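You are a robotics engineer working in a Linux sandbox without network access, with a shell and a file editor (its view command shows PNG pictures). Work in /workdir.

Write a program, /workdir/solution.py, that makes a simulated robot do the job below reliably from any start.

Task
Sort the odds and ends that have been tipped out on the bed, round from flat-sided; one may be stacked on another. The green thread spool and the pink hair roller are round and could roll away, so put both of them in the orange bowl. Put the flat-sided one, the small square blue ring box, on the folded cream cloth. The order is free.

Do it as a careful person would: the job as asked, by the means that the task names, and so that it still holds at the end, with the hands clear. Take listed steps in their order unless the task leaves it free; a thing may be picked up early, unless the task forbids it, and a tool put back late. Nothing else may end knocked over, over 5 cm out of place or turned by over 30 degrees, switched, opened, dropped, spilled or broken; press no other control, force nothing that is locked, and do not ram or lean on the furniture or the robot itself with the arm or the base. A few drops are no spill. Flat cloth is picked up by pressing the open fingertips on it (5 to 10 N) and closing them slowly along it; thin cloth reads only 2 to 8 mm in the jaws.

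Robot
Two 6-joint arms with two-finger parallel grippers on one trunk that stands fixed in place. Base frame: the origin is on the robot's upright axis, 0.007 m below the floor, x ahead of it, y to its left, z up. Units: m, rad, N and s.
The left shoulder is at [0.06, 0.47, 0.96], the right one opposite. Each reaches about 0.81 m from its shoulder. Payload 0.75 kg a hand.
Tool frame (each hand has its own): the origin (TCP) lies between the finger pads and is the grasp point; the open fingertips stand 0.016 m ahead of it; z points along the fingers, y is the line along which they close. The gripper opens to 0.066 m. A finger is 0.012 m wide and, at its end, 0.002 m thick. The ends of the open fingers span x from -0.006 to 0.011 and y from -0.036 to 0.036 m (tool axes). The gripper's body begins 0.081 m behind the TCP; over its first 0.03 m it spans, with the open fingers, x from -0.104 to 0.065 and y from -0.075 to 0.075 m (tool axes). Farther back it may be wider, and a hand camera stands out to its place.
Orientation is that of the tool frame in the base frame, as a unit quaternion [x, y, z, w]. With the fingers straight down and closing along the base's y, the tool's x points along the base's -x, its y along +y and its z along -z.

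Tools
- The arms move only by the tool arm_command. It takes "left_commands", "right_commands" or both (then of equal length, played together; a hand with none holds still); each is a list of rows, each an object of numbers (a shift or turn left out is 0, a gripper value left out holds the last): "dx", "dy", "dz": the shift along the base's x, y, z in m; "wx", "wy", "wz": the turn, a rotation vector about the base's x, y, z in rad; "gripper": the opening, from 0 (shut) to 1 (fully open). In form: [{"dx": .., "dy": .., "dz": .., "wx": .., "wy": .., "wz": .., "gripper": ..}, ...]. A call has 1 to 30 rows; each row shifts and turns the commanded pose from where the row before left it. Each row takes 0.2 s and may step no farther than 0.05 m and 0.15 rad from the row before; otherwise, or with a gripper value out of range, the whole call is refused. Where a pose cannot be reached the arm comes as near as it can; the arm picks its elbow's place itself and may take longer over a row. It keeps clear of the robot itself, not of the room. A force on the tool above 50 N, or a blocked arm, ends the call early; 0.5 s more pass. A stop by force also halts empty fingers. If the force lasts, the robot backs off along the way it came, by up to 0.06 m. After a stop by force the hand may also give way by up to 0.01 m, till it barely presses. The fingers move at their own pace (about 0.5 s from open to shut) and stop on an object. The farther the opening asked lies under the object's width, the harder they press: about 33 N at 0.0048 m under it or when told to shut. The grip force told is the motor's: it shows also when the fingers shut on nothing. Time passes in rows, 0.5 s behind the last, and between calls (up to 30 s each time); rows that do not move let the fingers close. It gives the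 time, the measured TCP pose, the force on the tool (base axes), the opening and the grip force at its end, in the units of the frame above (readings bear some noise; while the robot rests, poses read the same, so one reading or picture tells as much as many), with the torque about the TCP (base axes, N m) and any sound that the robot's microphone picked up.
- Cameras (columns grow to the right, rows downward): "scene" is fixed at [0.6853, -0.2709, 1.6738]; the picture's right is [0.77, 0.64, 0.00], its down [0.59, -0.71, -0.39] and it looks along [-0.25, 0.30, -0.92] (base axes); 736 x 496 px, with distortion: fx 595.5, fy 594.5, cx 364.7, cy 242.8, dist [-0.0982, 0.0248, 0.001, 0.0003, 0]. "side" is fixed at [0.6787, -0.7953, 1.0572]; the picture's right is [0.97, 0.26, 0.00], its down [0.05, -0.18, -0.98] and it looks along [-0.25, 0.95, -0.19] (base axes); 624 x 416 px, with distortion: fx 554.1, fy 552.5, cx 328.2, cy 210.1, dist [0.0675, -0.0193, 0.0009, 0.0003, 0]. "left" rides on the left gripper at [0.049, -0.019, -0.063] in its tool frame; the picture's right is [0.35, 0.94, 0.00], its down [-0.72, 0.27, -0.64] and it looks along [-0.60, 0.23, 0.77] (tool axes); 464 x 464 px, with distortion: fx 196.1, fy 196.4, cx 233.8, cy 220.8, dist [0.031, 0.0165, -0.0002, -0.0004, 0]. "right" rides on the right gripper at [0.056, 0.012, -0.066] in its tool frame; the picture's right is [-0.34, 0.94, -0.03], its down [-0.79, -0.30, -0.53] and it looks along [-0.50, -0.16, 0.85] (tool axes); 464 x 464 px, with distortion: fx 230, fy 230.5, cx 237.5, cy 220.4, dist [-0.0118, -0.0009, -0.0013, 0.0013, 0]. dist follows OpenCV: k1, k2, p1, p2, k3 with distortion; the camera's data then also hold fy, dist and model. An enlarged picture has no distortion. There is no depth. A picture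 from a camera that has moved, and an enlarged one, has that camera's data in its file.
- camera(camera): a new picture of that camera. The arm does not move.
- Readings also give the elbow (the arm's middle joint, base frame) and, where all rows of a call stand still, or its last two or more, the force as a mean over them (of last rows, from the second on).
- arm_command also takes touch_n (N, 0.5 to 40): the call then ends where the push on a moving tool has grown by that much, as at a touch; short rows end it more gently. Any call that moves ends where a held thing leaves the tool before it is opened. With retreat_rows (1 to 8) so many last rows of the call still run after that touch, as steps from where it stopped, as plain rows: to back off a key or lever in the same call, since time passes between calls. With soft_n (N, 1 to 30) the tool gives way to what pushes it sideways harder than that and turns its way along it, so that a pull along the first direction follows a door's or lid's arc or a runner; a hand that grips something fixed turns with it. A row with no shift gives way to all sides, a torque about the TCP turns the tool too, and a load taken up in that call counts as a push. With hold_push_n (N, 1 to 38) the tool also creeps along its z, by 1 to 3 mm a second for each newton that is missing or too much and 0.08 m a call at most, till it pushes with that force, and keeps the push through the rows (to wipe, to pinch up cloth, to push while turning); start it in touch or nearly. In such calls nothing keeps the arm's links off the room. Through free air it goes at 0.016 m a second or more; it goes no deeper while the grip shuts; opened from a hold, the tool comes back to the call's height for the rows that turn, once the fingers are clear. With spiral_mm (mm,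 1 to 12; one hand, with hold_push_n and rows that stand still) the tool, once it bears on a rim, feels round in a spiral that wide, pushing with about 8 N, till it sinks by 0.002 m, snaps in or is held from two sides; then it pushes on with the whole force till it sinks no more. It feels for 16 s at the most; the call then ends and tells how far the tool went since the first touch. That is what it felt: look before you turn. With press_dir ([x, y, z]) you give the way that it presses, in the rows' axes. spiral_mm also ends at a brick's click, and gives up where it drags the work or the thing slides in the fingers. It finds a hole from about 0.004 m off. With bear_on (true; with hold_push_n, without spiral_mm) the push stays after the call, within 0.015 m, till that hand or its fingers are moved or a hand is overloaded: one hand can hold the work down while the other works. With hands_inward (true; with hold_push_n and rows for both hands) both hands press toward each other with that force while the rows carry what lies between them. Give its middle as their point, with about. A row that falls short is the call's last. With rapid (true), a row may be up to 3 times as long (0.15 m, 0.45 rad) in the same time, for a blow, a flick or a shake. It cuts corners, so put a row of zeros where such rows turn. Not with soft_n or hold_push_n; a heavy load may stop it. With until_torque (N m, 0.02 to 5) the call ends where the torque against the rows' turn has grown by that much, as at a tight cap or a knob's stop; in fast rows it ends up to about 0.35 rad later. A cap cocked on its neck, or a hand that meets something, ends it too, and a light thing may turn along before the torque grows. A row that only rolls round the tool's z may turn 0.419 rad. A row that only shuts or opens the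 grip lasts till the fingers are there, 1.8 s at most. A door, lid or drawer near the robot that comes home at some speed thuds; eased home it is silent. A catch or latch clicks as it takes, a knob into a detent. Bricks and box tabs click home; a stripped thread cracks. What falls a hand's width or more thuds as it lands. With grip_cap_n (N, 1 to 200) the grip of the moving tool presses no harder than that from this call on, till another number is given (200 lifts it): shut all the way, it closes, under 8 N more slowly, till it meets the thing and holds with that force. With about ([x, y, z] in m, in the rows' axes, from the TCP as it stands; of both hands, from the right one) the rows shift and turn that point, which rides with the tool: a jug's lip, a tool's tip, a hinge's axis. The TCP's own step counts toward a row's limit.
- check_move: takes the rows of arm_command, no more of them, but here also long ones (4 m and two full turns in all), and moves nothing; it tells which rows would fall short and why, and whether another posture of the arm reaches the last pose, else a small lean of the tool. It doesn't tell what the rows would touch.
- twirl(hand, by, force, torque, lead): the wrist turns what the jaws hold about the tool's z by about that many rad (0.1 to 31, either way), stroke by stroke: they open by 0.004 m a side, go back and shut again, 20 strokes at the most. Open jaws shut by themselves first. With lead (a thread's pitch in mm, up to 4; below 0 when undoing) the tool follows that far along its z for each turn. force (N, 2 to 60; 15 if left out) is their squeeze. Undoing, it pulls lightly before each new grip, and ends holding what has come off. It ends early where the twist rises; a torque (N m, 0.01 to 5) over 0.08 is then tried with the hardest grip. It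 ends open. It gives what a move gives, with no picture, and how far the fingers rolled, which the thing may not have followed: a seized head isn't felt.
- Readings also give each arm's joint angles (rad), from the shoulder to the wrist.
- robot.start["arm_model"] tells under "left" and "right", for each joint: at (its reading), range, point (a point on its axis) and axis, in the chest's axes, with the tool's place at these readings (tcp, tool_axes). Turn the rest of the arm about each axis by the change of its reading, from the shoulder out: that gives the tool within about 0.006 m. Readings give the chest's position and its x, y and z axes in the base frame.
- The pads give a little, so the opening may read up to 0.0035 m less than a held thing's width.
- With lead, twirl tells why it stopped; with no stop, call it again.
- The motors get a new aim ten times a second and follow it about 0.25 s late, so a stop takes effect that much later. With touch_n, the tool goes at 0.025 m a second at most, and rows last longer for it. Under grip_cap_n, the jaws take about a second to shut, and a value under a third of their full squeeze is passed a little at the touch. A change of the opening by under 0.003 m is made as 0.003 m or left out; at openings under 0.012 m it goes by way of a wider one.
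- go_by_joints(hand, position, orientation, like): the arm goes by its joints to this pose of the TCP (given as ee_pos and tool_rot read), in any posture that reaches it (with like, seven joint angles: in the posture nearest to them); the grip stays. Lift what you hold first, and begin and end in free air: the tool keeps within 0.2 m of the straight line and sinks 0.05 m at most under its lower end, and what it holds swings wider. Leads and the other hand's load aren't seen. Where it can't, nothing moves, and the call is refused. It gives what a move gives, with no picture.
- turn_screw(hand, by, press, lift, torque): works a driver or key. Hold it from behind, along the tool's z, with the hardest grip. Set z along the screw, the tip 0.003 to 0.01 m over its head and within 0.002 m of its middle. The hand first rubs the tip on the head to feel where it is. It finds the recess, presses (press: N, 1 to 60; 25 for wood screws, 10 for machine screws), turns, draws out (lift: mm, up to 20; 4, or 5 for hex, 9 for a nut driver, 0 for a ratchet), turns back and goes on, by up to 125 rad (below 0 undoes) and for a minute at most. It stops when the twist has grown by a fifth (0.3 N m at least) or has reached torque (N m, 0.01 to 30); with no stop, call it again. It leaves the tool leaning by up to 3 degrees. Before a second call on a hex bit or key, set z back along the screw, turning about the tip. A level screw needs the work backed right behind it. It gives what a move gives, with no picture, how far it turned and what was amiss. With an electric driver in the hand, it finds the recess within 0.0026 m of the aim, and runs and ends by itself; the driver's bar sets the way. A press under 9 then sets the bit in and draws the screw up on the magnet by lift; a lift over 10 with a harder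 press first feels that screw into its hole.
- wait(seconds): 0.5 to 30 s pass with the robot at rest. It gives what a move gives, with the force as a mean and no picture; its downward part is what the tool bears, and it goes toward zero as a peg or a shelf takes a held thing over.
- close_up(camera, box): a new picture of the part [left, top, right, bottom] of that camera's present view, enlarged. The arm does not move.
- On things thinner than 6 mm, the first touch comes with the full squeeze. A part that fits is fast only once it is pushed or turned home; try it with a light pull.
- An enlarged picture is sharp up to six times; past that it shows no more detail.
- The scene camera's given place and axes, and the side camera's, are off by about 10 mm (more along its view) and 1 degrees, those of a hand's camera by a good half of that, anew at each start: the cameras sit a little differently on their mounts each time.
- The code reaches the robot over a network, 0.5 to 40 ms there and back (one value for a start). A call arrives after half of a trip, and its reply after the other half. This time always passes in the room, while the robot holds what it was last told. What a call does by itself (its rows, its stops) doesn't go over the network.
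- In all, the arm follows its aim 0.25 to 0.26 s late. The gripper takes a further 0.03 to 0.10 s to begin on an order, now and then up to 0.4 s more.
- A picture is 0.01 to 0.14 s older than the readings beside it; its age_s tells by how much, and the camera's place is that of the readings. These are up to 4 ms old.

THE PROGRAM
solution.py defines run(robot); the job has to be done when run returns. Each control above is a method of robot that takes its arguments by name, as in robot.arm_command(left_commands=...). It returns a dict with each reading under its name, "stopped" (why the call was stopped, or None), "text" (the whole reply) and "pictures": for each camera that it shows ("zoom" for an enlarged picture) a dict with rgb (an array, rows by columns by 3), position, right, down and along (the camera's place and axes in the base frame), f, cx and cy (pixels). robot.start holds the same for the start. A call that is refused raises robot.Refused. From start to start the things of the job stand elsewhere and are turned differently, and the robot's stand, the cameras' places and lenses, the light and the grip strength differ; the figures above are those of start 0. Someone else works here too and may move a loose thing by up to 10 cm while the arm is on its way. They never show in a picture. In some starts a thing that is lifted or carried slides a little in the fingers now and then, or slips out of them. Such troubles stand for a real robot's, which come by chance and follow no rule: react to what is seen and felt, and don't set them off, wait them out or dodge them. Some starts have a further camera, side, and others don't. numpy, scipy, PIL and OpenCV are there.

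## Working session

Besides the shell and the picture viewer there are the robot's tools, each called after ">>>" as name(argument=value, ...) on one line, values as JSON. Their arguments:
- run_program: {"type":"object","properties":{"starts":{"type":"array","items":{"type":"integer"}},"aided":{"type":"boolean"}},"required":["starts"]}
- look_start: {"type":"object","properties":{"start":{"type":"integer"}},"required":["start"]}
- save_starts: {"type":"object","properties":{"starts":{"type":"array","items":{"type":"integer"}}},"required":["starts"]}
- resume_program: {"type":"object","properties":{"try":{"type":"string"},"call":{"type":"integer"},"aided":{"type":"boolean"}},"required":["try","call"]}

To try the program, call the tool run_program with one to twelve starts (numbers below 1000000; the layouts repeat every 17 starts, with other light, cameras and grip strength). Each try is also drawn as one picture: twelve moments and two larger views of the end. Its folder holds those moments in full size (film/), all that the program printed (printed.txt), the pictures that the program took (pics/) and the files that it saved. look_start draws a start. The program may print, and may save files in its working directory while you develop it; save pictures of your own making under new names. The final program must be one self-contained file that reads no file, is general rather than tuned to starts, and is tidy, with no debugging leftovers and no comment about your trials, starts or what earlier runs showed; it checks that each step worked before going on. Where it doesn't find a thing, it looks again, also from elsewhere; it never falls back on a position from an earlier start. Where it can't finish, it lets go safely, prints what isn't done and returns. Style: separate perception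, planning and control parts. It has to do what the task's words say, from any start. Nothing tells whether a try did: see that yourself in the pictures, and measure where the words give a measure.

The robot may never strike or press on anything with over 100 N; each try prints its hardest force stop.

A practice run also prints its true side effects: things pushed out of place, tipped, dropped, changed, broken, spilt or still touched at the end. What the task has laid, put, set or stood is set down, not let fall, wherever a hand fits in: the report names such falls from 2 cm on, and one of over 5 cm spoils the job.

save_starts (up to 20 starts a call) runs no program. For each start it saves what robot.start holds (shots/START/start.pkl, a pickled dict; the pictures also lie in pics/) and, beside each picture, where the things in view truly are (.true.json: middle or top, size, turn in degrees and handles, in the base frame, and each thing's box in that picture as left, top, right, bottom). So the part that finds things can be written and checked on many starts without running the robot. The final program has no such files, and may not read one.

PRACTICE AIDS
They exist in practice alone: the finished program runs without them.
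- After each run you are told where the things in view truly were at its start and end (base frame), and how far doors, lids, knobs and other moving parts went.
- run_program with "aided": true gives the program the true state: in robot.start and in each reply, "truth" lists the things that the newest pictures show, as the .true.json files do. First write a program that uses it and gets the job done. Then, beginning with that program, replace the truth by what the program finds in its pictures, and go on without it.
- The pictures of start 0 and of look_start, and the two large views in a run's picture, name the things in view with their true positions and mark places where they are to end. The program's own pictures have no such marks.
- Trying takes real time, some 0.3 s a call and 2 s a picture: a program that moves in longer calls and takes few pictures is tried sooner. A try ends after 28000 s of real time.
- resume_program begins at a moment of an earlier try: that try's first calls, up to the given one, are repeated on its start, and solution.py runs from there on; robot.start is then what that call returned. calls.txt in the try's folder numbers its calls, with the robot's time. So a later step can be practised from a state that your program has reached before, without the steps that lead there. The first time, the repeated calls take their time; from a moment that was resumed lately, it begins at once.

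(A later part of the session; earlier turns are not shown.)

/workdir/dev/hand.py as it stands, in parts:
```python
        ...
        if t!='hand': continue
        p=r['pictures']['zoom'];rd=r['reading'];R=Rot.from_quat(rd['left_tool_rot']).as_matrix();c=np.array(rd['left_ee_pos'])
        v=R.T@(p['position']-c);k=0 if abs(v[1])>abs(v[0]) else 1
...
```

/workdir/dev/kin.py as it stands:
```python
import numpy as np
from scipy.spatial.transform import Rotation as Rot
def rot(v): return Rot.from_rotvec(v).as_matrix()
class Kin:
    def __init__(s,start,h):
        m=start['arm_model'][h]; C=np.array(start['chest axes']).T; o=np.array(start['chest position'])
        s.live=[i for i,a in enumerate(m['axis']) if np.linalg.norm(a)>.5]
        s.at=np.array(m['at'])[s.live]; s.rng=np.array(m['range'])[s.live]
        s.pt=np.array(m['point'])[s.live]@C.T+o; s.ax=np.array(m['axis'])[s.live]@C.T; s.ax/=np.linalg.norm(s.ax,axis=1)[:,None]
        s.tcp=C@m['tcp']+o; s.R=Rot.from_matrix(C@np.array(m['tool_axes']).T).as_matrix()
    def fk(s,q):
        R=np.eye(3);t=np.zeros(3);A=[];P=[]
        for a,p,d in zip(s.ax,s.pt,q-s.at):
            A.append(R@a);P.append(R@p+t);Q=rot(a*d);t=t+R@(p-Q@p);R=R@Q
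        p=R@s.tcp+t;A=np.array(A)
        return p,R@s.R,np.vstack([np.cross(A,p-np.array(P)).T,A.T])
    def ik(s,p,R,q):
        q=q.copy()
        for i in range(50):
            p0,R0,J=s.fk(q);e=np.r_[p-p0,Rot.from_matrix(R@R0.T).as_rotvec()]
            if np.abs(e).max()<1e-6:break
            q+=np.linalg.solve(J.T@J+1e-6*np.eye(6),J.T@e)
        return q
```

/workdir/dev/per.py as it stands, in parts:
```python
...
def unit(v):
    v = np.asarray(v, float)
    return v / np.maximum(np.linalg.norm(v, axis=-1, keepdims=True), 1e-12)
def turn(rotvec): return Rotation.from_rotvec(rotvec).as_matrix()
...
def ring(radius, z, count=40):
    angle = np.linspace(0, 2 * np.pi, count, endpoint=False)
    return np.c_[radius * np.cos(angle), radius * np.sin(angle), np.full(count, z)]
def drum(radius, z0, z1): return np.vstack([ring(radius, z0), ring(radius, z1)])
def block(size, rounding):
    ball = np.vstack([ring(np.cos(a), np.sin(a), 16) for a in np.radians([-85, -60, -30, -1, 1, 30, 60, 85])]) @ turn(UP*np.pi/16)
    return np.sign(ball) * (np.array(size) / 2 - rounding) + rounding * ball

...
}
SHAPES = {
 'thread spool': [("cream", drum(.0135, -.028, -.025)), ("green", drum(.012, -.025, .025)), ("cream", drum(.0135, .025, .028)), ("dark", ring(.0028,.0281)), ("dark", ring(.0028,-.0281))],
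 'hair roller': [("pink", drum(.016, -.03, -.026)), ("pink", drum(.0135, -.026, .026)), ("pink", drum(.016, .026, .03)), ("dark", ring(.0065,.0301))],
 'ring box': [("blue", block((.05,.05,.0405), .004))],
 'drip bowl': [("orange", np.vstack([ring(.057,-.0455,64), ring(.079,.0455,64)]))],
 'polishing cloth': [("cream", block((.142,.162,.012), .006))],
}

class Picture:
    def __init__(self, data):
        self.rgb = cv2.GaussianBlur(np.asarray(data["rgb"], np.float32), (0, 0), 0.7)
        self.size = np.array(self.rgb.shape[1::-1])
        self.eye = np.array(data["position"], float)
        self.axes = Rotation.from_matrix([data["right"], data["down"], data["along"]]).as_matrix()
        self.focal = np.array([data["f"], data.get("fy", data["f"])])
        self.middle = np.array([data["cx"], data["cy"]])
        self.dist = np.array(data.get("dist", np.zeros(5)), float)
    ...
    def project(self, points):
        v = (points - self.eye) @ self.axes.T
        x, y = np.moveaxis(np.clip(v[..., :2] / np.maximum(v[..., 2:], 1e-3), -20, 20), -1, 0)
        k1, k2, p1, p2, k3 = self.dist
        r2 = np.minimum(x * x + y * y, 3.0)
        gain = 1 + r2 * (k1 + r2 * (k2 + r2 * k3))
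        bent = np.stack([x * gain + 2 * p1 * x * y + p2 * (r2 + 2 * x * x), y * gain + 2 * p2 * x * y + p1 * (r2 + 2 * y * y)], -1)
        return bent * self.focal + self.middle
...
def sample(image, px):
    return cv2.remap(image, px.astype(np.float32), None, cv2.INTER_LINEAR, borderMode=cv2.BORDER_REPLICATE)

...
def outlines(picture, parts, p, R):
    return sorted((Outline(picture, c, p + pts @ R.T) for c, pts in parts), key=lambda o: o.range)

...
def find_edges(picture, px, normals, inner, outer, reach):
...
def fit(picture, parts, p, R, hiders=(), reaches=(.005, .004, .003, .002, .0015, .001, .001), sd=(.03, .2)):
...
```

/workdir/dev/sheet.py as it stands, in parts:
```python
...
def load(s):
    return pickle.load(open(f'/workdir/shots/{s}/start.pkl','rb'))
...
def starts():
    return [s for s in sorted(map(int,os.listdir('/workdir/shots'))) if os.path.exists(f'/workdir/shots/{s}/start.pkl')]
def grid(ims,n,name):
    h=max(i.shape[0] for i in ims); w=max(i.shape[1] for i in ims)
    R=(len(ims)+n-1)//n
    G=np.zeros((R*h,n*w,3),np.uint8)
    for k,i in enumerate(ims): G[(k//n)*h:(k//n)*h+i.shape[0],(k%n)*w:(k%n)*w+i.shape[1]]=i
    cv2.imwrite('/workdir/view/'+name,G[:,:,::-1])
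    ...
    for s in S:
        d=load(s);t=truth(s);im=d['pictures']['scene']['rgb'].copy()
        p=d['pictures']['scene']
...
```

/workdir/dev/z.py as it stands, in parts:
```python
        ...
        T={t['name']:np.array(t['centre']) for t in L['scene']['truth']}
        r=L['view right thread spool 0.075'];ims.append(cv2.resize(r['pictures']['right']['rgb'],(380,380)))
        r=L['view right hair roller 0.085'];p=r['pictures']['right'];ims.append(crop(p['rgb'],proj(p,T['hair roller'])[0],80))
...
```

View /workdir/view/a.png

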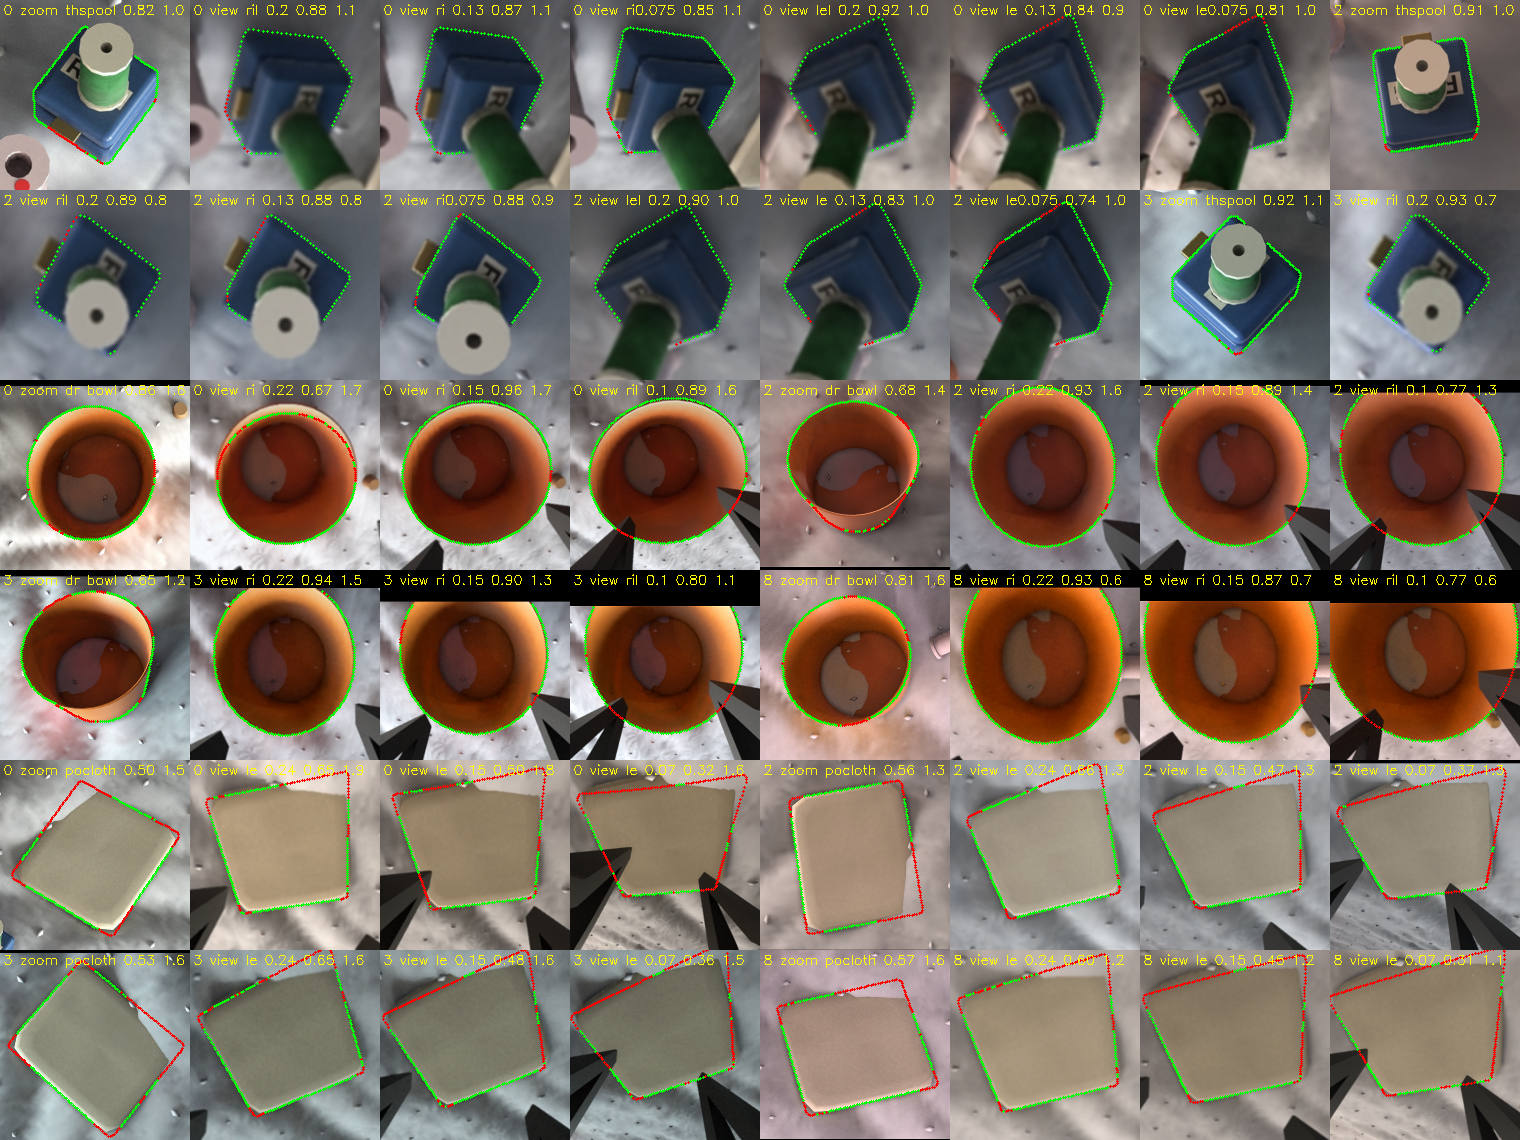

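```bash
cd /workdir/dev; cat > fing.py <<'E'
from sheet import *
from per import *
from scipy.optimize import least_squares
np.set_printoptions(precision=1,suppress=True,linewidth=200)
V0=np.array([[.017,.019,-.02],[.005,.001,.016],[-.002,0,.016],[-.019,.004,-.03]])
def lines(V,w):
    out=[]
    for sg in (1,-1):
        X=(V+[0,w,0])*[1,sg,1]
        for i,n in enumerate((20,4,20)):
            t=np.linspace(.1,.9,n)[:,None] if i!=1 else np.linspace(.25,.75,n)[:,None]
            out.append((X[i]*(1-t)+X[i+1]*t,np.tile((X[i+1]-X[i])*sg,(n,1))))
    return np.vstack([o[0] for o in out]),np.vstack([o[1] for o in out])
D=[]
def add(p,rd,h,w,key):
    P=Picture(p);R=Rotation.from_quat(rd[h+'_tool_rot']).as_matrix();P.eye=R.T@(P.eye-rd[h+'_ee_pos']);P.axes=P.axes@R
    X,T=lines(V0,w)
    G=np.stack(np.meshgrid(*[np.arange(-.02,.0201,.001)]*3),-1).reshape(-1,3)[::2]
    n=unit((P.project(X+T*.01)-P.project(X))[:,::-1]*[1,-1])*-1
    sc=[]
    for g in np.array_split(G,8):
        px=P.project(X[None]+g[:,None]);sc.append(np.clip(sample(P.light,px+3*n)-sample(P.light,px-3*n),-.3,.6).mean(1))
    sc=np.concatenate(sc);g=G[sc.argmax()]
    D.append(dict(P=P,g=np.r_[g,0,0,0],w=w,key=key,sc=sc.max()))
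for s in starts():
    d=load(s)
    for h in('left','right'):add(d['pictures'][h],d,h,.033,(s,h))
for s in (0,3):
    L=pickle.load(open(f'../runs/003_start{s}/log.pkl','rb'))
    add(L[2][1]['pictures']['right'],L[1][1],'right',L[1][1]['right_opening']/2,(s,'right'))
keys=sorted({d['key'] for d in D});Gs=np.array([[d['g'] for d in D if d['key']==k][0] for k in keys]);V=V0.copy()
def pr(d,V,g):
    X,T=lines(V,d['w']);P=d['P'];Q=turn(g[3:]);X=(X-P.eye)@Q.T+P.eye+g[:3];px=P.project(X)
    return px,-unit((P.project(X+T@Q.T*.01)-px)[:,::-1]*[1,-1])
import scipy.sparse as sp
for reach in(10,6,3,2):
    for d in D:
        px,n=pr(d,V,Gs[keys.index(d['key'])]);o,st=find_edges(d['P'],px,n,np.full(len(px),'dark',object),np.full(len(px),'',object),reach)
        d['e']=px+o[:,None]*n;d['st']=st*((px>3)&(px<460)).all(1)
    def res(x):
        V=x[:12].reshape(4,3);G=x[12:].reshape(-1,6);r=[]
        for d in D:
            px,n=pr(d,V,G[keys.index(d['key'])]);e=((px-d['e'])*n).sum(1);r.append(d['st']*e/(1+(e/reach*3)**2)**.35)
        return np.concatenate(r+[(G/[.005,.005,.005,.008,.008,.008]).ravel(),((V-V0)/[[.005,.003,.0001],[.005,.001,.001],[.005,.0005,.001],[.005,.002,.0001]]).ravel()])
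    S=sp.lil_matrix((88*len(D)+Gs.size+12,12+Gs.size));S[:,:12]=1
    for i,d in enumerate(D):k=keys.index(d['key']);S[88*i:88*i+88,12+6*k:18+6*k]=1
    for i in range(Gs.size):S[88*len(D)+i,12+i]=1
    x=least_squares(res,np.r_[V.ravel(),Gs.ravel()],jac_sparsity=S,x_scale=.001,max_nfev=25).x
    V=x[:12].reshape(4,3);Gs=x[12:].reshape(-1,6);r=res(x)[:88*len(D)]
    print(reach,(V*1000).tolist().__class__(np.round(V*1000,2).tolist()),r.std())
print(Gs.mean(0)*1000,Gs.std(0)*1000,np.abs(Gs).max(0)*1000)
print(np.sort([d['st'].mean() for d in D])[:10]*100,np.sort(r.reshape(-1,88).std(1))[-10:]*10,r.reshape(-1,88).std(1)[-2:]*10)
ims=[]
for i in np.argsort([d['st'].mean() for d in D])[:6].tolist()+[-1,-2]:
    d=D[i];im=d['P'].rgb.astype('u1');px,n=pr(d,V,Gs[keys.index(d['key'])])
    for u in px:cv2.circle(im,(int(round(u[0])),int(round(u[1]))),1,(0,255,0),-1)
    ims.append(im[100:400,20:460])
grid(ims,4,'a.png')
E
time python3 fing.py
cat > dims.py <<'E'
from sheet import *
from per import *
F=pickle.load(open('fits.pkl','rb'));PP={}
for s in (0,2,3,8,9,29,42,44):
    for tag,r in pickle.load(open(f'../runs/004_start{s}/log.pkl','rb')):
        if tag.startswith('zoom') or tag.endswith(('0.075','0.085','0.15')): PP[s,tag]=Picture(list(r['pictures'].values())[0])
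M={'thread spool':(lambda a:[("cream", drum(a[3], -.028, -.028+a[0])), ("green", drum(a[1], -.028+a[0], .028-a[0])), ("cream", drum(a[3], .028-a[0], .028)), ("dark", ring(a[2],.0281))],[.003,.012,.0028,.0135],.0003),
'hair roller':(lambda a:[("pink", drum(.016, -a[3], -a[3]+a[0])), ("pink", drum(a[1], -a[3]+a[0], a[3]-a[0])), ("pink", drum(.016, a[3]-a[0], a[3])), ("dark", ring(a[2],a[3]+.0001))],[.004,.0135,.0065,.03],.0004),
'ring box':(lambda a:[("blue", block((.05,a[2],a[0]), a[1]))],[.0405,.004,.05],.0008),
'drip bowl':(lambda a:[("orange", np.vstack([ring(a[0],-.0455,64), ring(.079,.0455,64)*[1+a[1]/.079,1-a[1]/.079,1]]))],[.057,0.0],.001)}
for n,(mk,a,st) in M.items():
    fs=[f for f in F if f['n']==n and (f['s'],f['tag']) in PP and f['support']>.5 and (n in f['tag'] or n=='ring box' and 'spool' in f['tag'])]
    def sc(a):
        r=[]
        for f in fs:
            P=PP[f['s'],f['tag']];hid=[o for g in F if n=='ring box' and g['n']=='thread spool' and (g['s'],g['tag'])==(f['s'],f['tag']) for o in outlines(P,SHAPES[g['n']],g['p'],g['R'])]
            r.append(fit(P,mk(a),f['p'],f['R'],hid,reaches=(.003,.002,.001,.0007,.0007))['support'])
        return np.mean(r)
    a=np.array(a);b=sc(a)
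    for it in range(5):
        for i in range(len(a)):
            for sg in(1,-1):
                c=a.copy();c[i]+=sg*st*(1 if it<3 else .5);v=sc(c)
                if v>b:a,b=c,v;break
    print(n,len(fs),a*1000,b)
E
time python3 dims.py
```

```text
10 [[16.45, 16.35, -20.0], [8.85, 0.58, 16.83], [-0.89, -0.02, 15.62], [-16.96, 4.29, -30.0]] 0.5122095345155837
6 [[16.28, 16.57, -20.0], [8.87, 0.59, 16.84], [-1.11, 0.11, 15.83], [-17.2, 4.42, -30.0]] 0.2588825255062224
3 [[16.22, 16.66, -20.0], [8.77, 0.67, 16.97], [-1.21, 0.18, 15.91], [-17.29, 4.47, -30.0]] 0.17983970663096893
2 [[16.24, 16.61, -20.0], [8.78, 0.66, 16.97], [-1.19, 0.17, 15.9], [-17.21, 4.42, -30.0]] 0.15396705195040045
[ 0.1 -0.5  0.3  0.6  0.   0. ] [4.5 3.5 6.8 3.9 3.5 6.4] [12.5 11.7 16.8 10.5  9.9 23.4]
[67.1 68.7 70.6 73.4 75.4 76.1 77.3 77.4 79.6 80.5] [1.6 1.7 1.8 1.9 2.  2.  3.  3.9 4.  5.2] [1.7 4. ]
thread spool 24 [ 4.2 12.3  2.8 13.5] 0.8615449955072734
hair roller 12 [ 3.2 12.9  6.9 29.8] 0.6860873380206697
ring box 24 [39.7  5.6 50.8] 0.8271262548788644
drip bowl 16 [61.   0.5] 0.8549290790875528
real	0m49.044s
user	0m46.947s
sys	0m1.737s

real	0m26.615s
user	0m25.407s
sys	0m0.491s
```

View /workdir/view/a.png

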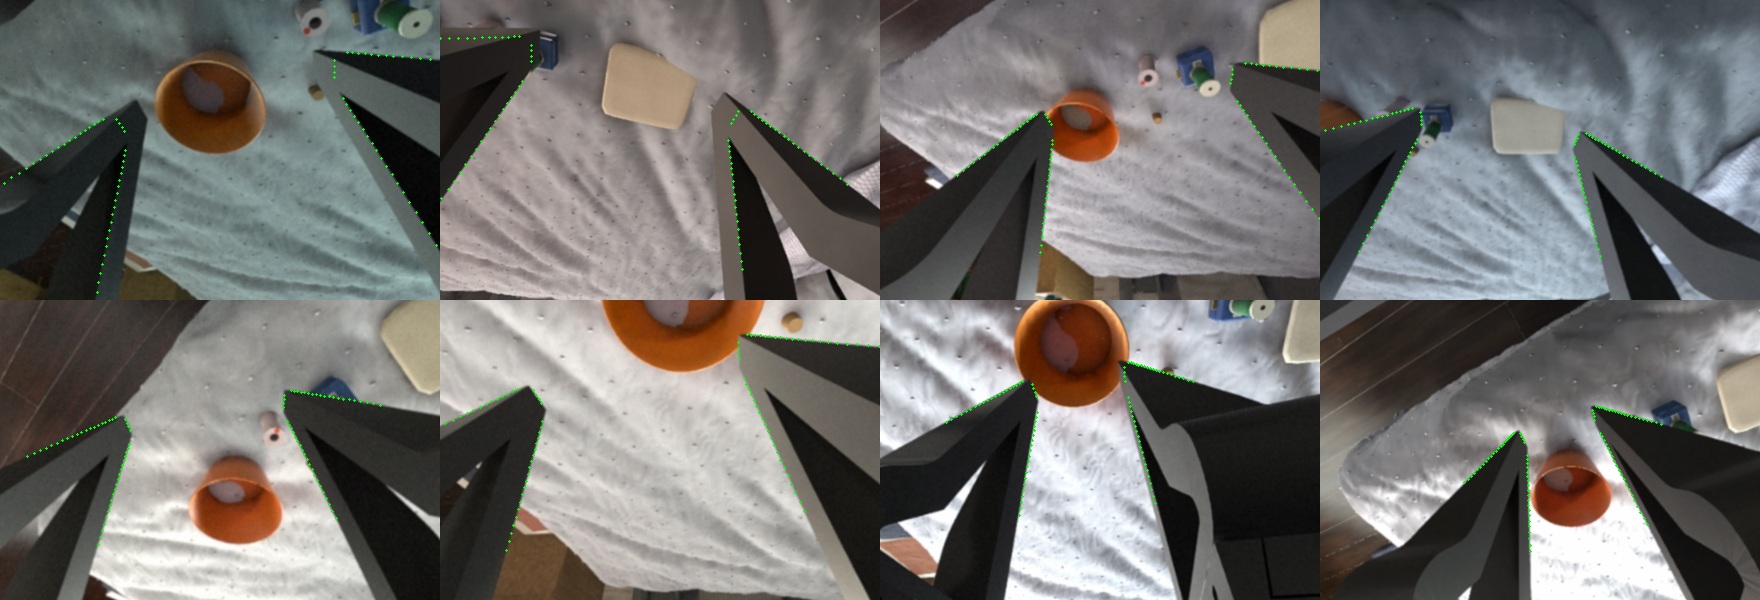

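```bash
cd /workdir/dev; python3 - <<'E'
s=open('per.py').read()
a=s.index("SHAPES = {");b=s.index("class Picture")
s=s[:a]+'''SHAPES = {
 'thread spool': [("cream", drum(.0135, -.028, -.024)), ("green", drum(.0122, -.024, .024)), ("cream", drum(.0135, .024, .028)), ("dark", ring(.0028,.0281)), ("dark", ring(.0028,-.0281))],
 'hair roller': [("pink", drum(.016, -.03, -.0265)), ("pink", drum(.013, -.0265, .0265)), ("pink", drum(.016, .0265, .03)), ("dark", ring(.0068,.0301))],
 'ring box': [("blue", block((.05,.0505,.04), .005))],
 'drip bowl': [("orange", np.vstack([ring(.061,-.0455,64), ring(.079,.0455,64)]))],
 'polishing cloth': [("cream", block((.142,.162,.03), .015)*[1,1,.4])],
}

'''+s[b:]
s+='''
FINGER_EDGE = np.array([[.0162, .0166, -.02], [.0088, .0007, .017], [-.0012, .0002, .0159], [-.0172, .0044, -.03]])
def finger_edges(opening):
    points, ways = [], []
    for side in (1, -1):
        corners = (FINGER_EDGE + [0, opening / 2, 0]) * [1, side, 1]
        for a, b, count in zip(corners, corners[1:], (16, 4, 16)):
            points.append(np.linspace(a, b, count + 2)[1:-1])
            ways.append(np.tile(side * (a - b), (count, 1)))
    return np.vstack(points), np.vstack(ways)

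def camera_shift(picture, p, R, opening):
    points, ways = finger_edges(opening)
    points, ways = p + points @ R.T, ways @ R.T
    def seen(shift):
        px = picture.project(points - shift)
        return px, unit((picture.project(points - shift + 0.01 * ways) - px)[..., ::-1] * [1, -1])
    span = np.arange(-0.024, 0.0241, 0.0015)
    shifts = np.stack(np.meshgrid(span[4:-4], span[4:-4], span), -1).reshape(-1, 3) @ picture.axes
    px, normals = seen(shifts[:, None])
    score = np.clip(sample(picture.light, px + 3 * normals) - sample(picture.light, px - 3 * normals), -0.2, 0.5).mean(1)
    results = []
    for shift in shifts[np.argsort(-score)[:12]]:
        for reach in (7, 5, 3, 2):
            px, normals = seen(shift)
            offset, strength = find_edges(picture, px, normals, np.full(len(px), "dark"), np.full(len(px), ""), reach)
            J = np.stack([((seen(shift + 1e-5 * e)[0] - px) * normals).sum(1) / 1e-5 for e in np.eye(3)], 1)
            weight = strength ** 2 / (1 + (2 * offset / reach) ** 2) ** 2
            shift = shift + np.linalg.solve(J.T @ (J * weight[:, None]) + 1e4 * np.eye(3), J.T @ (weight * offset))
        results.append((np.mean(np.minimum(strength / 0.4, 1) * np.exp(-offset ** 2)), R.T @ shift))
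    return max(results, key=lambda r: r[0])
'''
open('per.py','w').write(s)
E
cat > t2.py <<'E'
from t1 import *
from kin import Kin
from scipy.optimize import least_squares
np.set_printoptions(precision=1,suppress=True,linewidth=200)
def cal(p,d,h): return camera_shift(Picture(p),np.array(d[h+'_ee_pos']),Rotation.from_quat(d[h+'_tool_rot']).as_matrix(),.066)
if 1:
  print(np.sort([cal(load(s)['pictures'][h],load(s),h)[0] for s in starts() for h in('left','right')])[:12]*100)
F=pickle.load(open('fits.pkl','rb'))
for s in (0,2,3,8,9,29,42,44):
    L=pickle.load(open(f'../runs/004_start{s}/log.pkl','rb'));d=L[0][1]
    for h in ('right','left'):
        C=np.array([np.r_[cal(r['pictures'][h],r['reading'],h)] for t,r in L if t.startswith('view '+h)][::2]);sh=np.median(C[:,1:],0)
        print(s,h,'cal',C[:,0].min().round(2),sh*1000,C[:,1:].std(0)*1000);K=Kin(d,h)
        if s>3 and s!=44: continue
        for tag,r in L:
            if not tag.startswith('view '+h):continue
            fs=[f for f in F if f['s']==s and f['tag']==tag and f['support']>.58 and f['n']!='polishing cloth' and f['shown']>.6]
            if len(fs)<3:continue
            rd=r['reading'];R=Rotation.from_quat(rd[h+'_tool_rot']).as_matrix();t=np.array(rd[h+'_ee_pos'])
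            def res(x):
                o=[]
                for f in fs:
                    v=f['p']-f['eye'];e=t+x[:3]+turn(x[3:])@(f['p']+R@sh-t)-f['true'];u=unit(v);o+=[*((e-u*(e@u))/.0006),(e@u)/(.012*np.linalg.norm(v))]
                    if f['n']=='ring box': o+=list((turn(x[3:])@f['R'][:,0]-f['trueR'][:,0])/.02)
                    if f['n']=='thread spool': o+=list((turn(x[3:])@f['R'][:,2]-f['trueR'][:,2])/.02)
                return np.array(o)
            sol=least_squares(res,np.zeros(6),x_scale=.01);x=sol.x
            J=K.fk(np.array(rd[h+'_joint angles'])[K.live])[2]
            print('   ',tag[-12:].ljust(12),len(fs),'pos',x[:3]*1000,'deg',np.degrees(x[3:]),'dq',np.degrees(np.linalg.solve(J,x)),round(sol.cost,1))
E
python3 t1.py; python3 t2.py
```

```text
[54.3 57.1 59.2 60.  60.4 66.5 67.9 68.8 69.3 71.2 72.7 74.1]
0 right cal 0.7 [ 5.4 -2.  -4.2] [0.5 0.4 1. ]
    ip bowl 0.22 3 pos [ 5.1 -5.   1.3] deg [ 5.9  3.3 -5.1] dq [-2.9  1.2 -2.3  6.4  1.7  2.1] 1.5
    ad spool 0.2 3 pos [  3.5 -12.5   5.4] deg [ 5.3  3.4 -5.1] dq [-2.4 -2.   2.7  6.6 -2.   0.1] 6.5
    d spool 0.13 3 pos [  5.1 -12.3   4.1] deg [ 5.9  3.8 -6.1] dq [-2.3 -1.8  3.   6.8 -2.6  1.2] 1.9
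     spool 0.075 3 pos [  7.2 -11.    3.7] deg [ 5.6  4.1 -6. ] dq [-2.2 -1.2  2.1  6.8 -1.8  1.2] 1.4
     roller 0.22 4 pos [ 1.3 -8.1  4. ] deg [ 5.9  3.5 -5.7] dq [-2.5 -1.8  2.5  6.2 -1.9  1.9] 11.4
     roller 0.13 3 pos [ 4.5 -7.7  3.8] deg [ 5.3  3.9 -5.9] dq [-2.5 -1.   1.2  6.5 -0.8  1.2] 2.0
0 left cal 0.87 [ 2.7 -4.1 -7.4] [0.5 0.  0.2]
    ad spool 0.2 3 pos [-2.4 13.4 -2.9] deg [ 0.4  1.3 -1. ] dq [-1.4 -1.3  2.4  2.1  0.2 -3.2] 9.6
2 right cal 0.8 [ 1.6  1.7 -4.8] [0.1 0.3 0.2]
    ad spool 0.2 3 pos [ 2.8 -2.2  5.9] deg [-1.  -0.4  1.9] dq [-0.   0.4 -1.7 -1.   1.8 -1.9] 11.4
     spool 0.075 3 pos [ 0.6 -0.   1.8] deg [-0.9 -0.6  2.9] dq [ 0.4  0.1 -0.5 -1.2  0.6 -2. ] 9.0
     roller 0.13 3 pos [-0.4  0.4  0.7] deg [-1.8 -1.   2.6] dq [ 0.9  0.  -0.2 -2.2  0.3 -1. ] 3.5
    roller 0.085 3 pos [-0.4  0.6  0.2] deg [-1.6 -1.   2.8] dq [ 0.9  0.  -0.1 -2.2  0.1 -0.9] 2.6
2 left cal 0.48 [-0.5  1.8  2.7] [3.4 0.  8.4]
    ad spool 0.2 3 pos [ 3.8  0.2 12.5] deg [-2.8  1.9  2.4] dq [-0.9 -1.1 -0.1  3.  -0.2  0.5] 8.6
    d spool 0.13 3 pos [ 4.8  0.6 10.9] deg [-2.9  2.   2.6] dq [-0.9 -1.   0.3  3.1 -0.7  0.6] 9.6
     spool 0.075 3 pos [ 4.7  0.7 10.3] deg [-2.9  1.7  2.7] dq [-0.8 -1.2  0.9  2.5 -1.3  1.1] 8.7
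3 right cal 0.61 [ -5.1   8.2 -11.4] [0.7 1.  3. ]
     roller 0.22 3 pos [-1.1 -2.2  2.8] deg [ 4.1  3.4 -1.5] dq [-2.8 -0.6  0.3  5.5  0.3 -3. ] 4.8
3 left cal 0.5 [7.4 5.9 4.3] [3.4 0.1 8.3]
    ad spool 0.2 4 pos [-3.9 -5.1  0.3] deg [ 2.2 -2.1 -0.7] dq [ 1.6  0.8 -1.7 -5.3  1.8  3.5] 7.4
    d spool 0.13 4 pos [-7.1 -5.8 -1.1] deg [ 2.1 -2.7 -0.8] dq [ 2.   0.6 -1.  -6.8  0.9  4.8] 2.9
     spool 0.075 4 pos [-7.5 -6.4 -1.6] deg [ 2.2 -2.7 -0.9] dq [ 1.9  0.7 -1.4 -6.9  1.1  4.9] 2.4
8 right cal 0.86 [-6.7 -1.6  4.9] [0.1 0.1 0.2]
8 left cal 0.55 [-3.3 -3.6 16.2] [0.2 0.2 0.4]
9 right cal 0.78 [-4.1  1.6  7.6] [0.2 0.1 0.1]
9 left cal 0.62 [ 0.8  5.2 -3.3] [3.  0.1 9.4]
29 right cal 0.65 [  8.3  12.1 -12.5] [0.8 1.  2.8]
29 left cal 0.62 [-12.   -2.4  10.8] [0.6 0.6 1.2]
42 right cal 0.68 [-0.8  3.1 -9.6] [0.1 0.1 0.3]
42 left cal 0.62 [ 7.8 -2.6 -8.6] [3.1 0.4 8.9]
44 right cal 0.78 [ 0.4  2.3 -3.7] [0.2 0.2 0.2]
    ip bowl 0.22 3 pos [ 8.7 -8.1  1. ] deg [0.3 3.2 0.2] dq [-2.3  1.2 -3.1  5.6  4.3 -5.6] 0.8
    ad spool 0.2 3 pos [ -4.  -13.7  -2.4] deg [ 1.4 -0.7  0.6] dq [-0.7 -3.1  6.1  1.3 -4.5 -2. ] 10.7
    d spool 0.13 3 pos [  1.7 -11.6  -1.3] deg [ 1.  -0.1  0.3] dq [-1.1 -1.9  4.1  1.9 -3.  -2.5] 11.5
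     spool 0.075 3 pos [  3.9 -11.6   0. ] deg [ 0.9  0.1 -0.4] dq [-1.2 -1.9  3.8  1.6 -2.7 -1.7] 14.0
     roller 0.22 4 pos [ 3.1 -5.8  2. ] deg [1.  3.1 2.1] dq [-2.   0.4 -1.2  4.3  2.2 -4.9] 9.7
     roller 0.13 3 pos [ 4.  -7.6  2.9] deg [1.3 3.1 1.3] dq [-2.2 -0.1 -0.5  4.7  1.8 -4.9] 3.3
    roller 0.085 3 pos [ 4.2 -7.7  2.4] deg [1.2 3.2 1.1] dq [-2.1 -0.  -0.6  4.8  1.9 -5. ] 1.4
44 left cal 0.69 [-2.5  1.5 -4.1] [0.1 0.3 0.9]
    ad spool 0.2 4 pos [ 1.1 -5.5  3. ] deg [ 1.9 -0.5  0.9] dq [ 1.   2.6 -5.1 -1.7  3.5  1.8] 11.2
    d spool 0.13 4 pos [ 0.6 -4.5  4.7] deg [ 2.2 -0.6  0.5] dq [ 1.   1.8 -4.  -2.   3.4  1.8] 8.8
     spool 0.075 4 pos [ 0.1 -2.7  2.9] deg [ 2.  -0.8  0.3] dq [ 0.9  0.9 -2.3 -2.1  2.2  1.8] 7.3
```

```bash
cd /workdir/dev; python3 - <<'E'
s=open('per.py').read()
a=s.index("def camera_shift")
s=s[:a]+'''def camera_seat(picture, p, R, opening):
    points, ways = finger_edges(opening)
    points, ways = p + points @ R.T - picture.eye, ways @ R.T
    def seen(shift, twist):
        px, on = (picture.project(picture.eye + (points + k * ways - shift) @ turn(twist)) for k in (0, 0.01))
        return px, unit((on - px)[..., ::-1] * [1, -1])
    span = np.arange(-0.024, 0.0241, 0.0015)
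    shifts = np.stack(np.meshgrid(span[4:-4], span[4:-4], span), -1).reshape(-1, 3) @ picture.axes
    px, normals = seen(shifts[:, None], np.zeros(3))
    light = np.maximum(picture.light, np.percentile(picture.light, 70) - 1.0)
    score = np.clip(sample(light, px + 4 * normals) - sample(light, px - 4 * normals), -0.2, 0.35).mean(1)
    results = []
    prior = np.diag(np.repeat([1e4, 1e4], 3))
    for _ in range(10):
        seat = np.r_[shifts[score.argmax()], 0, 0, 0]
        score[np.linalg.norm(shifts - seat[:3], axis=1) < 0.004] = -1
        for reach in (8, 6, 4, 3, 2):
            px, normals = seen(seat[:3], seat[3:])
            offset, strength = find_edges(picture, px, normals, np.full(len(px), "dark"), np.full(len(px), ""), reach)
            J = np.stack([((seen(*np.split(seat + 1e-5 * e, 2))[0] - px) * normals).sum(1) / 1e-5 for e in np.eye(6)], 1)
            weight = strength ** 2 / (1 + (2 * offset / reach) ** 2) ** 2
            seat = seat + np.linalg.solve(J.T @ (J * weight[:, None]) + prior, J.T @ (weight * offset) - prior @ seat)
        results.append((np.mean(np.minimum(strength / 0.4, 1) * np.exp(-offset ** 2)), R.T @ seat[:3], R.T @ seat[3:]))
    return max(results, key=lambda r: r[0])
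'''
open('per.py','w').write(s)
E
cat > t3.py <<'E'
from t1 import *
np.set_printoptions(precision=1,suppress=True,linewidth=200)
def cal(p,d,h): return camera_seat(Picture(p),np.array(d[h+'_ee_pos']),Rotation.from_quat(d[h+'_tool_rot']).as_matrix(),.066)
print(np.sort([cal(load(s)['pictures'][h],load(s),h)[0] for s in starts() for h in('left','right')])[:12]*100)
for s in (0,2,3,8,9,29,42,44):
    L=pickle.load(open(f'../runs/004_start{s}/log.pkl','rb'));d=L[0][1]
    for h in ('right','left'):
        C=np.array([np.r_[cal(d['pictures'][h],d,h)]]+[np.r_[cal(r['pictures'][h],r['reading'],h)] for t,r in L if t.startswith('view '+h)]);sh=np.median(C[:,1:],0)
        print(s,h,(C[:,0]*100).astype(int),sh*1000,np.abs(C[:,1:]-sh).max(0)*1000)
E
time python3 t3.py
```

```text
[80.6 83.3 84.2 87.4 88.5 89.9 90.  90.4 90.7 91.3 92.2 92.4]
0 right [98 98 98 78 78 77 81 87 86 78] [ 5.5 -1.4 -4.4 -1.2  1.7  7.4] [ 2.8  4.9  7.6  3.9  1.2 33.7]
0 left [97 99 98 98 87 89 91] [ 2.5 -4.2 -7.5 -0.1  5.9 -0.8] [0.8 0.3 0.2 1.1 2.1 0.9]
2 right [90 97 96 89 97 98 98 97 98 98] [ 1.2  1.4 -5.2 -1.   7.5 -3.8] [0.3 0.5 0.4 1.4 1.2 1.2]
2 left [94 91 94 92 59 59 61] [-1.   1.   2.8 -6.5  6.5 -4.2] [ 7.8  0.2 17.3  1.7  3.   6.3]
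3 right [95 97 95 76 98 98 98 91 84 84] [ -4.3   8.2 -11.1  -4.7  -8.8   4.1] [ 1.6  4.2  6.7  1.5  1.3 19.8]
3 left [88 96 94 95 73 71 73] [ 6.4  5.1  3.7 -8.1 15.5 -4.2] [ 7.3  4.8 17.7  1.8  1.9 33.9]
8 right [97 97 96 89 96 96 95 89 86 91] [-6.5 -1.5  5.1  2.8 -5.1  0.3] [0.2 0.2 0.4 1.7 1.4 1.2]
8 left [92 90 93 92 60 62 59] [-3.4 -3.7 15.8  2.5  5.2 -2.6] [0.5 1.1 1.6 2.6 1.3 8.7]
9 right [89 91 88 79 93 92 93 93 92 85] [-4.1  1.8  7.7  1.1 -0.2  0.7] [0.3 0.3 0.3 0.8 1.1 1.3]
9 left [95 91 94 97 79 78 78] [  0.5   4.   -3.   -6.1   1.  -10.9] [ 6.4  0.3 19.2  2.3  1.6  2.1]
29 right [95 97 95 77 97 97 96 89 86 72] [  8.5  11.6 -12.7  -4.1   1.5  -3.8] [ 1.5  3.6  5.3  3.8  0.9 20.1]
29 left [97 98 94 98 75 74 74] [-12.6  -2.7  10.3   4.8   2.7  -6.4] [ 1.6  4.7  6.6  1.5  1.4 24. ]
42 right [97 98 93 82 98 98 98 98 97 98] [-1.   3.2 -9.8 -5.6  2.   5.1] [0.2 0.2 0.4 1.8 1.2 1.3]
42 left [96 98 98 98 77 78 79] [ 7.7 -2.  -8.9  4.3  2.6  4.7] [ 7.1  0.3 18.9  3.8  1.8 13.2]
44 right [92 85 86 86 86 86 89 95 82 83] [ 0.7  2.3 -3.4  2.4 -3.5 -0.6] [0.5 0.4 0.6 1.5 2.3 2.7]
44 left [99 83 86 94 83 98 98] [-2.8  1.6 -4.3  5.7  3.3 -2.2] [ 6.1  0.3 19.7  2.6  1.3 10.4]
real	1m26.653s
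user	1m19.797s
sys	0m8.160s
```

```bash
cd /workdir/dev; cat > j2.py <<'E'
from kin import *
import pickle,re
np.set_printoptions(precision=0,suppress=True,linewidth=200,formatter={'float':lambda x:'%5d'%round(x)})
for s in (0,9):
  L=pickle.load(open(f'../runs/004_start{s}/log.pkl','rb'))
  for h in ('right',):
    K=Kin(L[0][1],h);qp=K.at;print(s,h,L[0][1][h+'_tool_rot'])
    for t,r in L:
        if t!='go' or r['cmd'][0]!=h:continue
        q=np.array(r[h+'_joint angles'])[K.live];p=np.array(r[h+'_ee_pos']);R=Rot.from_quat(r[h+'_tool_rot']).as_matrix()
        qm=K.ik(p,R,q);qc=K.ik(r['cmd'][1],r['cmd'][2],q)
        print('q5 %.2f'%q[4],'moved',(qm-qp)*1000,'lag',(qm-qc)*1000,(p-r['cmd'][1])*1000,np.array(r[h+'_ft_force']));qp=qm
E
python3 j2.py
```

```text
0 right [0.0, 1.0, -0.006, -0.003]
q5 1.58 moved [ -880  -509   499     6    15  -881] lag [    5    23   -24     4    19     4] [    3     2     2] [    9     0     2]
q5 1.39 moved [  430   999  -983    -2  -190     1] lag [   -5    -4     8     2    12     4] [   -3    -4    -1] [  -20   -10    -6]
q5 1.23 moved [    3    82    70     0  -161    -2] lag [   -2   -11     7     2    11     2] [   -3    -2     3] [    3     2     5]
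q5 1.15 moved [    0    93    -2     0   -83     0] lag [   -1    -5     2     2    20     2] [   -3    -2     2] [   -4    -3     3]
q5 1.39 moved [    1  -135   -69     2   243    -3] lag [   -1    36     7     5    12     0] [   -4    -1   -23] [    0     1    -8]
q5 0.59 moved [  334  -265   594    16  -807   -22] lag [   -9    31    -6    20    23   -22] [    0    -4   -18] [   14    14    -1]
q5 0.53 moved [    3   170  -135    -1   -59     0] lag [   -6    -7    13    19    17   -22] [   -3    -6    -3] [  -12   -12     1]
q5 0.52 moved [    1   180  -174    -4    -5     2] lag [   -5    -4    11    15    18   -20] [   -3    -5    -4] [  -12   -14     2]
q5 0.57 moved [    2  -350   309    -3    51     4] lag [   -3    31    -5    12    10   -16] [    0    -1   -17] [   12    14    -3]
q5 0.94 moved [  -64    33  -188    -5   368     3] lag [   -1   -10    15     8     3   -14] [   -4    -2     0] [  -14   -11    -3]
q5 0.83 moved [   -3   220   -95     2  -112    -2] lag [   -4    -4     8    10    18   -15] [   -3    -4    -2] [  -14   -12     2]
q5 0.79 moved [    0   121   -78     1   -41    -1] lag [   -4    -7    16    12    14   -16] [   -4    -5    -3] [  -15   -12     4]
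q5 0.95 moved [    2  -293   146    -2   160     5] lag [   -2    38   -11    10     9   -11] [    0     0   -18] [   16    12    -1]
q5 1.58 moved [ -709  -860   613    -6   634    13] lag [    6    19   -15     4    17     2] [    2     2     0] [    3     0    -5]
9 right [0.0, 1.0, -0.001, -0.005]
q5 1.57 moved [ -268  -561   428     3   130  -268] lag [    0    26   -27     4     8     0] [    6     1     1] [   12     1     4]
q5 1.38 moved [  269   680  -495    -3  -187     4] lag [   -2   -14     8     1    12     4] [   -4    -2     4] [  -15    -5    -3]
q5 1.19 moved [    2    71   117    -1  -196     0] lag [    0   -13    -7     0    18     4] [   -1     0     8] [    2     1     6]
q5 1.05 moved [    0    71    65     0  -138     0] lag [   -1   -17    -1    -1    14     4] [    0    -1     8] [    1     0     5]
q5 1.38 moved [   -1   -92  -189     0   325    -1] lag [   -2    36     1    -1     3     3] [   -1    -1   -17] [    2     0    -8]
q5 1.73 moved [  433   336  -722     5   353    -2] lag [   -6     4   -15     5    18     1] [    1    -2     2] [  -20   -18    -7]
q5 1.49 moved [    2     1   248    -2  -241     1] lag [   -4    12   -15     3    17     2] [    1    -1    -2] [    8     7     4]
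q5 1.33 moved [    0    23   119     1  -157    -3] lag [   -4    -8    -4     4    10    -1] [    1    -1     5] [    2     1     5]
q5 1.71 moved [    1    -5  -349     0   384     0] lag [   -2    23     2     4     3     0] [    0    -1   -13] [   -9    -6    -7]
q5 1.53 moved [ -132  -151   351     0  -187    -2] lag [    4    39   -15     4    17    -2] [   -2     2   -15] [   22    14     2]
q5 1.26 moved [   -1    16   206    -2  -265     2] lag [    3   -12     1     1     8     0] [   -2     1     6] [    2     3     5]
q5 1.16 moved [   -2    58    51     1  -108    -2] lag [    1   -14     2     2    12    -1] [   -1     0     7] [    1     1     6]
q5 1.51 moved [   -1   -83  -228    -1   359    -1] lag [    0    30    14     1     3    -2] [   -4    -2   -19] [    2     1    -8]
q5 1.58 moved [ -569  -925   826     5    64    -3] lag [    0    27   -28     6    13    -6] [    6     1     2] [   12     1     4]
```

```bash
cd /workdir/dev; cat > col.py <<'E'
from sheet import *
from per import *
np.set_printoptions(precision=2,suppress=True,linewidth=200)
F=pickle.load(open('fits.pkl','rb'));S={};ims=[];W=[];bw=[]
for s in (0,2,3,8,9,29,42,44):
    for tag,r in pickle.load(open(f'../runs/004_start{s}/log.pkl','rb')):
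        fs=[f for f in F if f['s']==s and f['tag']==tag and f['support']>.55]
        if not fs:continue
        P=Picture(list(r['pictures'].values())[0]);W.append(P.white)
        for f in fs:
            lab=np.zeros(P.size[::-1],'u1');own=outlines(P,SHAPES[f['n']],f['p'],f['R']);names=sorted({o.colour for o in own})
            for o in own[::-1]:cv2.fillConvexPoly(lab,np.round(o.px).astype('i4'),names.index(o.colour)+1)
            for i,c in enumerate(names):
                m=cv2.erode((lab==i+1).astype('u1'),np.ones((3,3)))>0
                if m.sum()>15 and c!='dark':S.setdefault((f['n'],c),[]).append(np.percentile(P.chroma[m],[20,50,80],axis=0))
            if f['n']=='ring box' and tag.endswith(('zoom thread spool','right thread spool 0.075')) and s in(2,3,8,9):
                x,y=np.meshgrid(*[np.arange(-.04,.04,.0004)]*2);X=f['p']+np.stack([x,y,0*x+(.02 if 'zoom' in tag else .009)],-1)@f['R'].T
                im=sample(P.rgb,P.project(X)).astype('u1');im[::25,::2]=255;im[::2,::25]=255;ims.append(im)
            if f['n']=='drip bowl' and tag=='view right drip bowl 0.15':
                x,y=np.meshgrid(*[np.arange(-.08,.08,.0008)]*2);X=f['p']+np.stack([x,y,0*x-.042],-1)@f['R'].T
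                im=(255*(sample(P.rgb,P.project(X))/255)**.5).astype('u1');im[::25,::2]=255;im[::2,::25]=255;bw.append(im);print(f['R'][:,2])
for k,v in S.items():
    v=np.array(v);print(k,len(v),'a',np.percentile(v[:,0,0],3),np.percentile(v[:,1,0],[2,50,98]),np.percentile(v[:,2,0],97),'b',np.percentile(v[:,0,1],3),np.percentile(v[:,1,1],[2,50,98]),np.percentile(v[:,2,1],97))
print(np.min(W,0),np.max(W,0))
grid(ims[:8]+bw,8,'a.png')
E
python3 col.py | sed -E 's/([0-9]\.[0-9]{2})[0-9]+/\1/g'
```

```text
[-0.1  -0.01  1.  ]
[-0.09 -0.1   0.99]
[-0.08  0.04  1.  ]
[-0.05 -0.12  0.99]
[-0.04 -0.1   0.99]
[-0.11 -0.1   0.99]
[-0.07 -0.09  0.99]
[-0.04 -0.1   0.99]
('thread spool', 'cream') 87 a 0.00 [0.02 0.04 0.06] 0.06 b 0.06 [0.09 0.12 0.16] 0.16
('thread spool', 'green') 83 a -0.68 [-0.63 -0.48 -0.17] -0.10 b 0.13 [0.22 0.41 0.54] 0.58
('ring box', 'blue') 101 a -0.41 [-0.32 -0.22 -0.1 ] 0.05 b -0.42 [-0.34 -0.25 -0.05] 0.34
('drip bowl', 'orange') 76 a -0.03 [0.19 0.64 0.83] 1.03 b 0.02 [0.11 0.53 1.32] 1.64
('polishing cloth', 'cream') 37 a 0.02 [0.04 0.06 0.08] 0.08 b 0.05 [0.12 0.16 0.21] 0.21
('hair roller', 'pink') 59 a 0.04 [0.07 0.11 0.14] 0.20 b -0.04 [-0.01  0.03  0.09] 0.12
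[-0.07 -0.07] [0.13 0.09]
```

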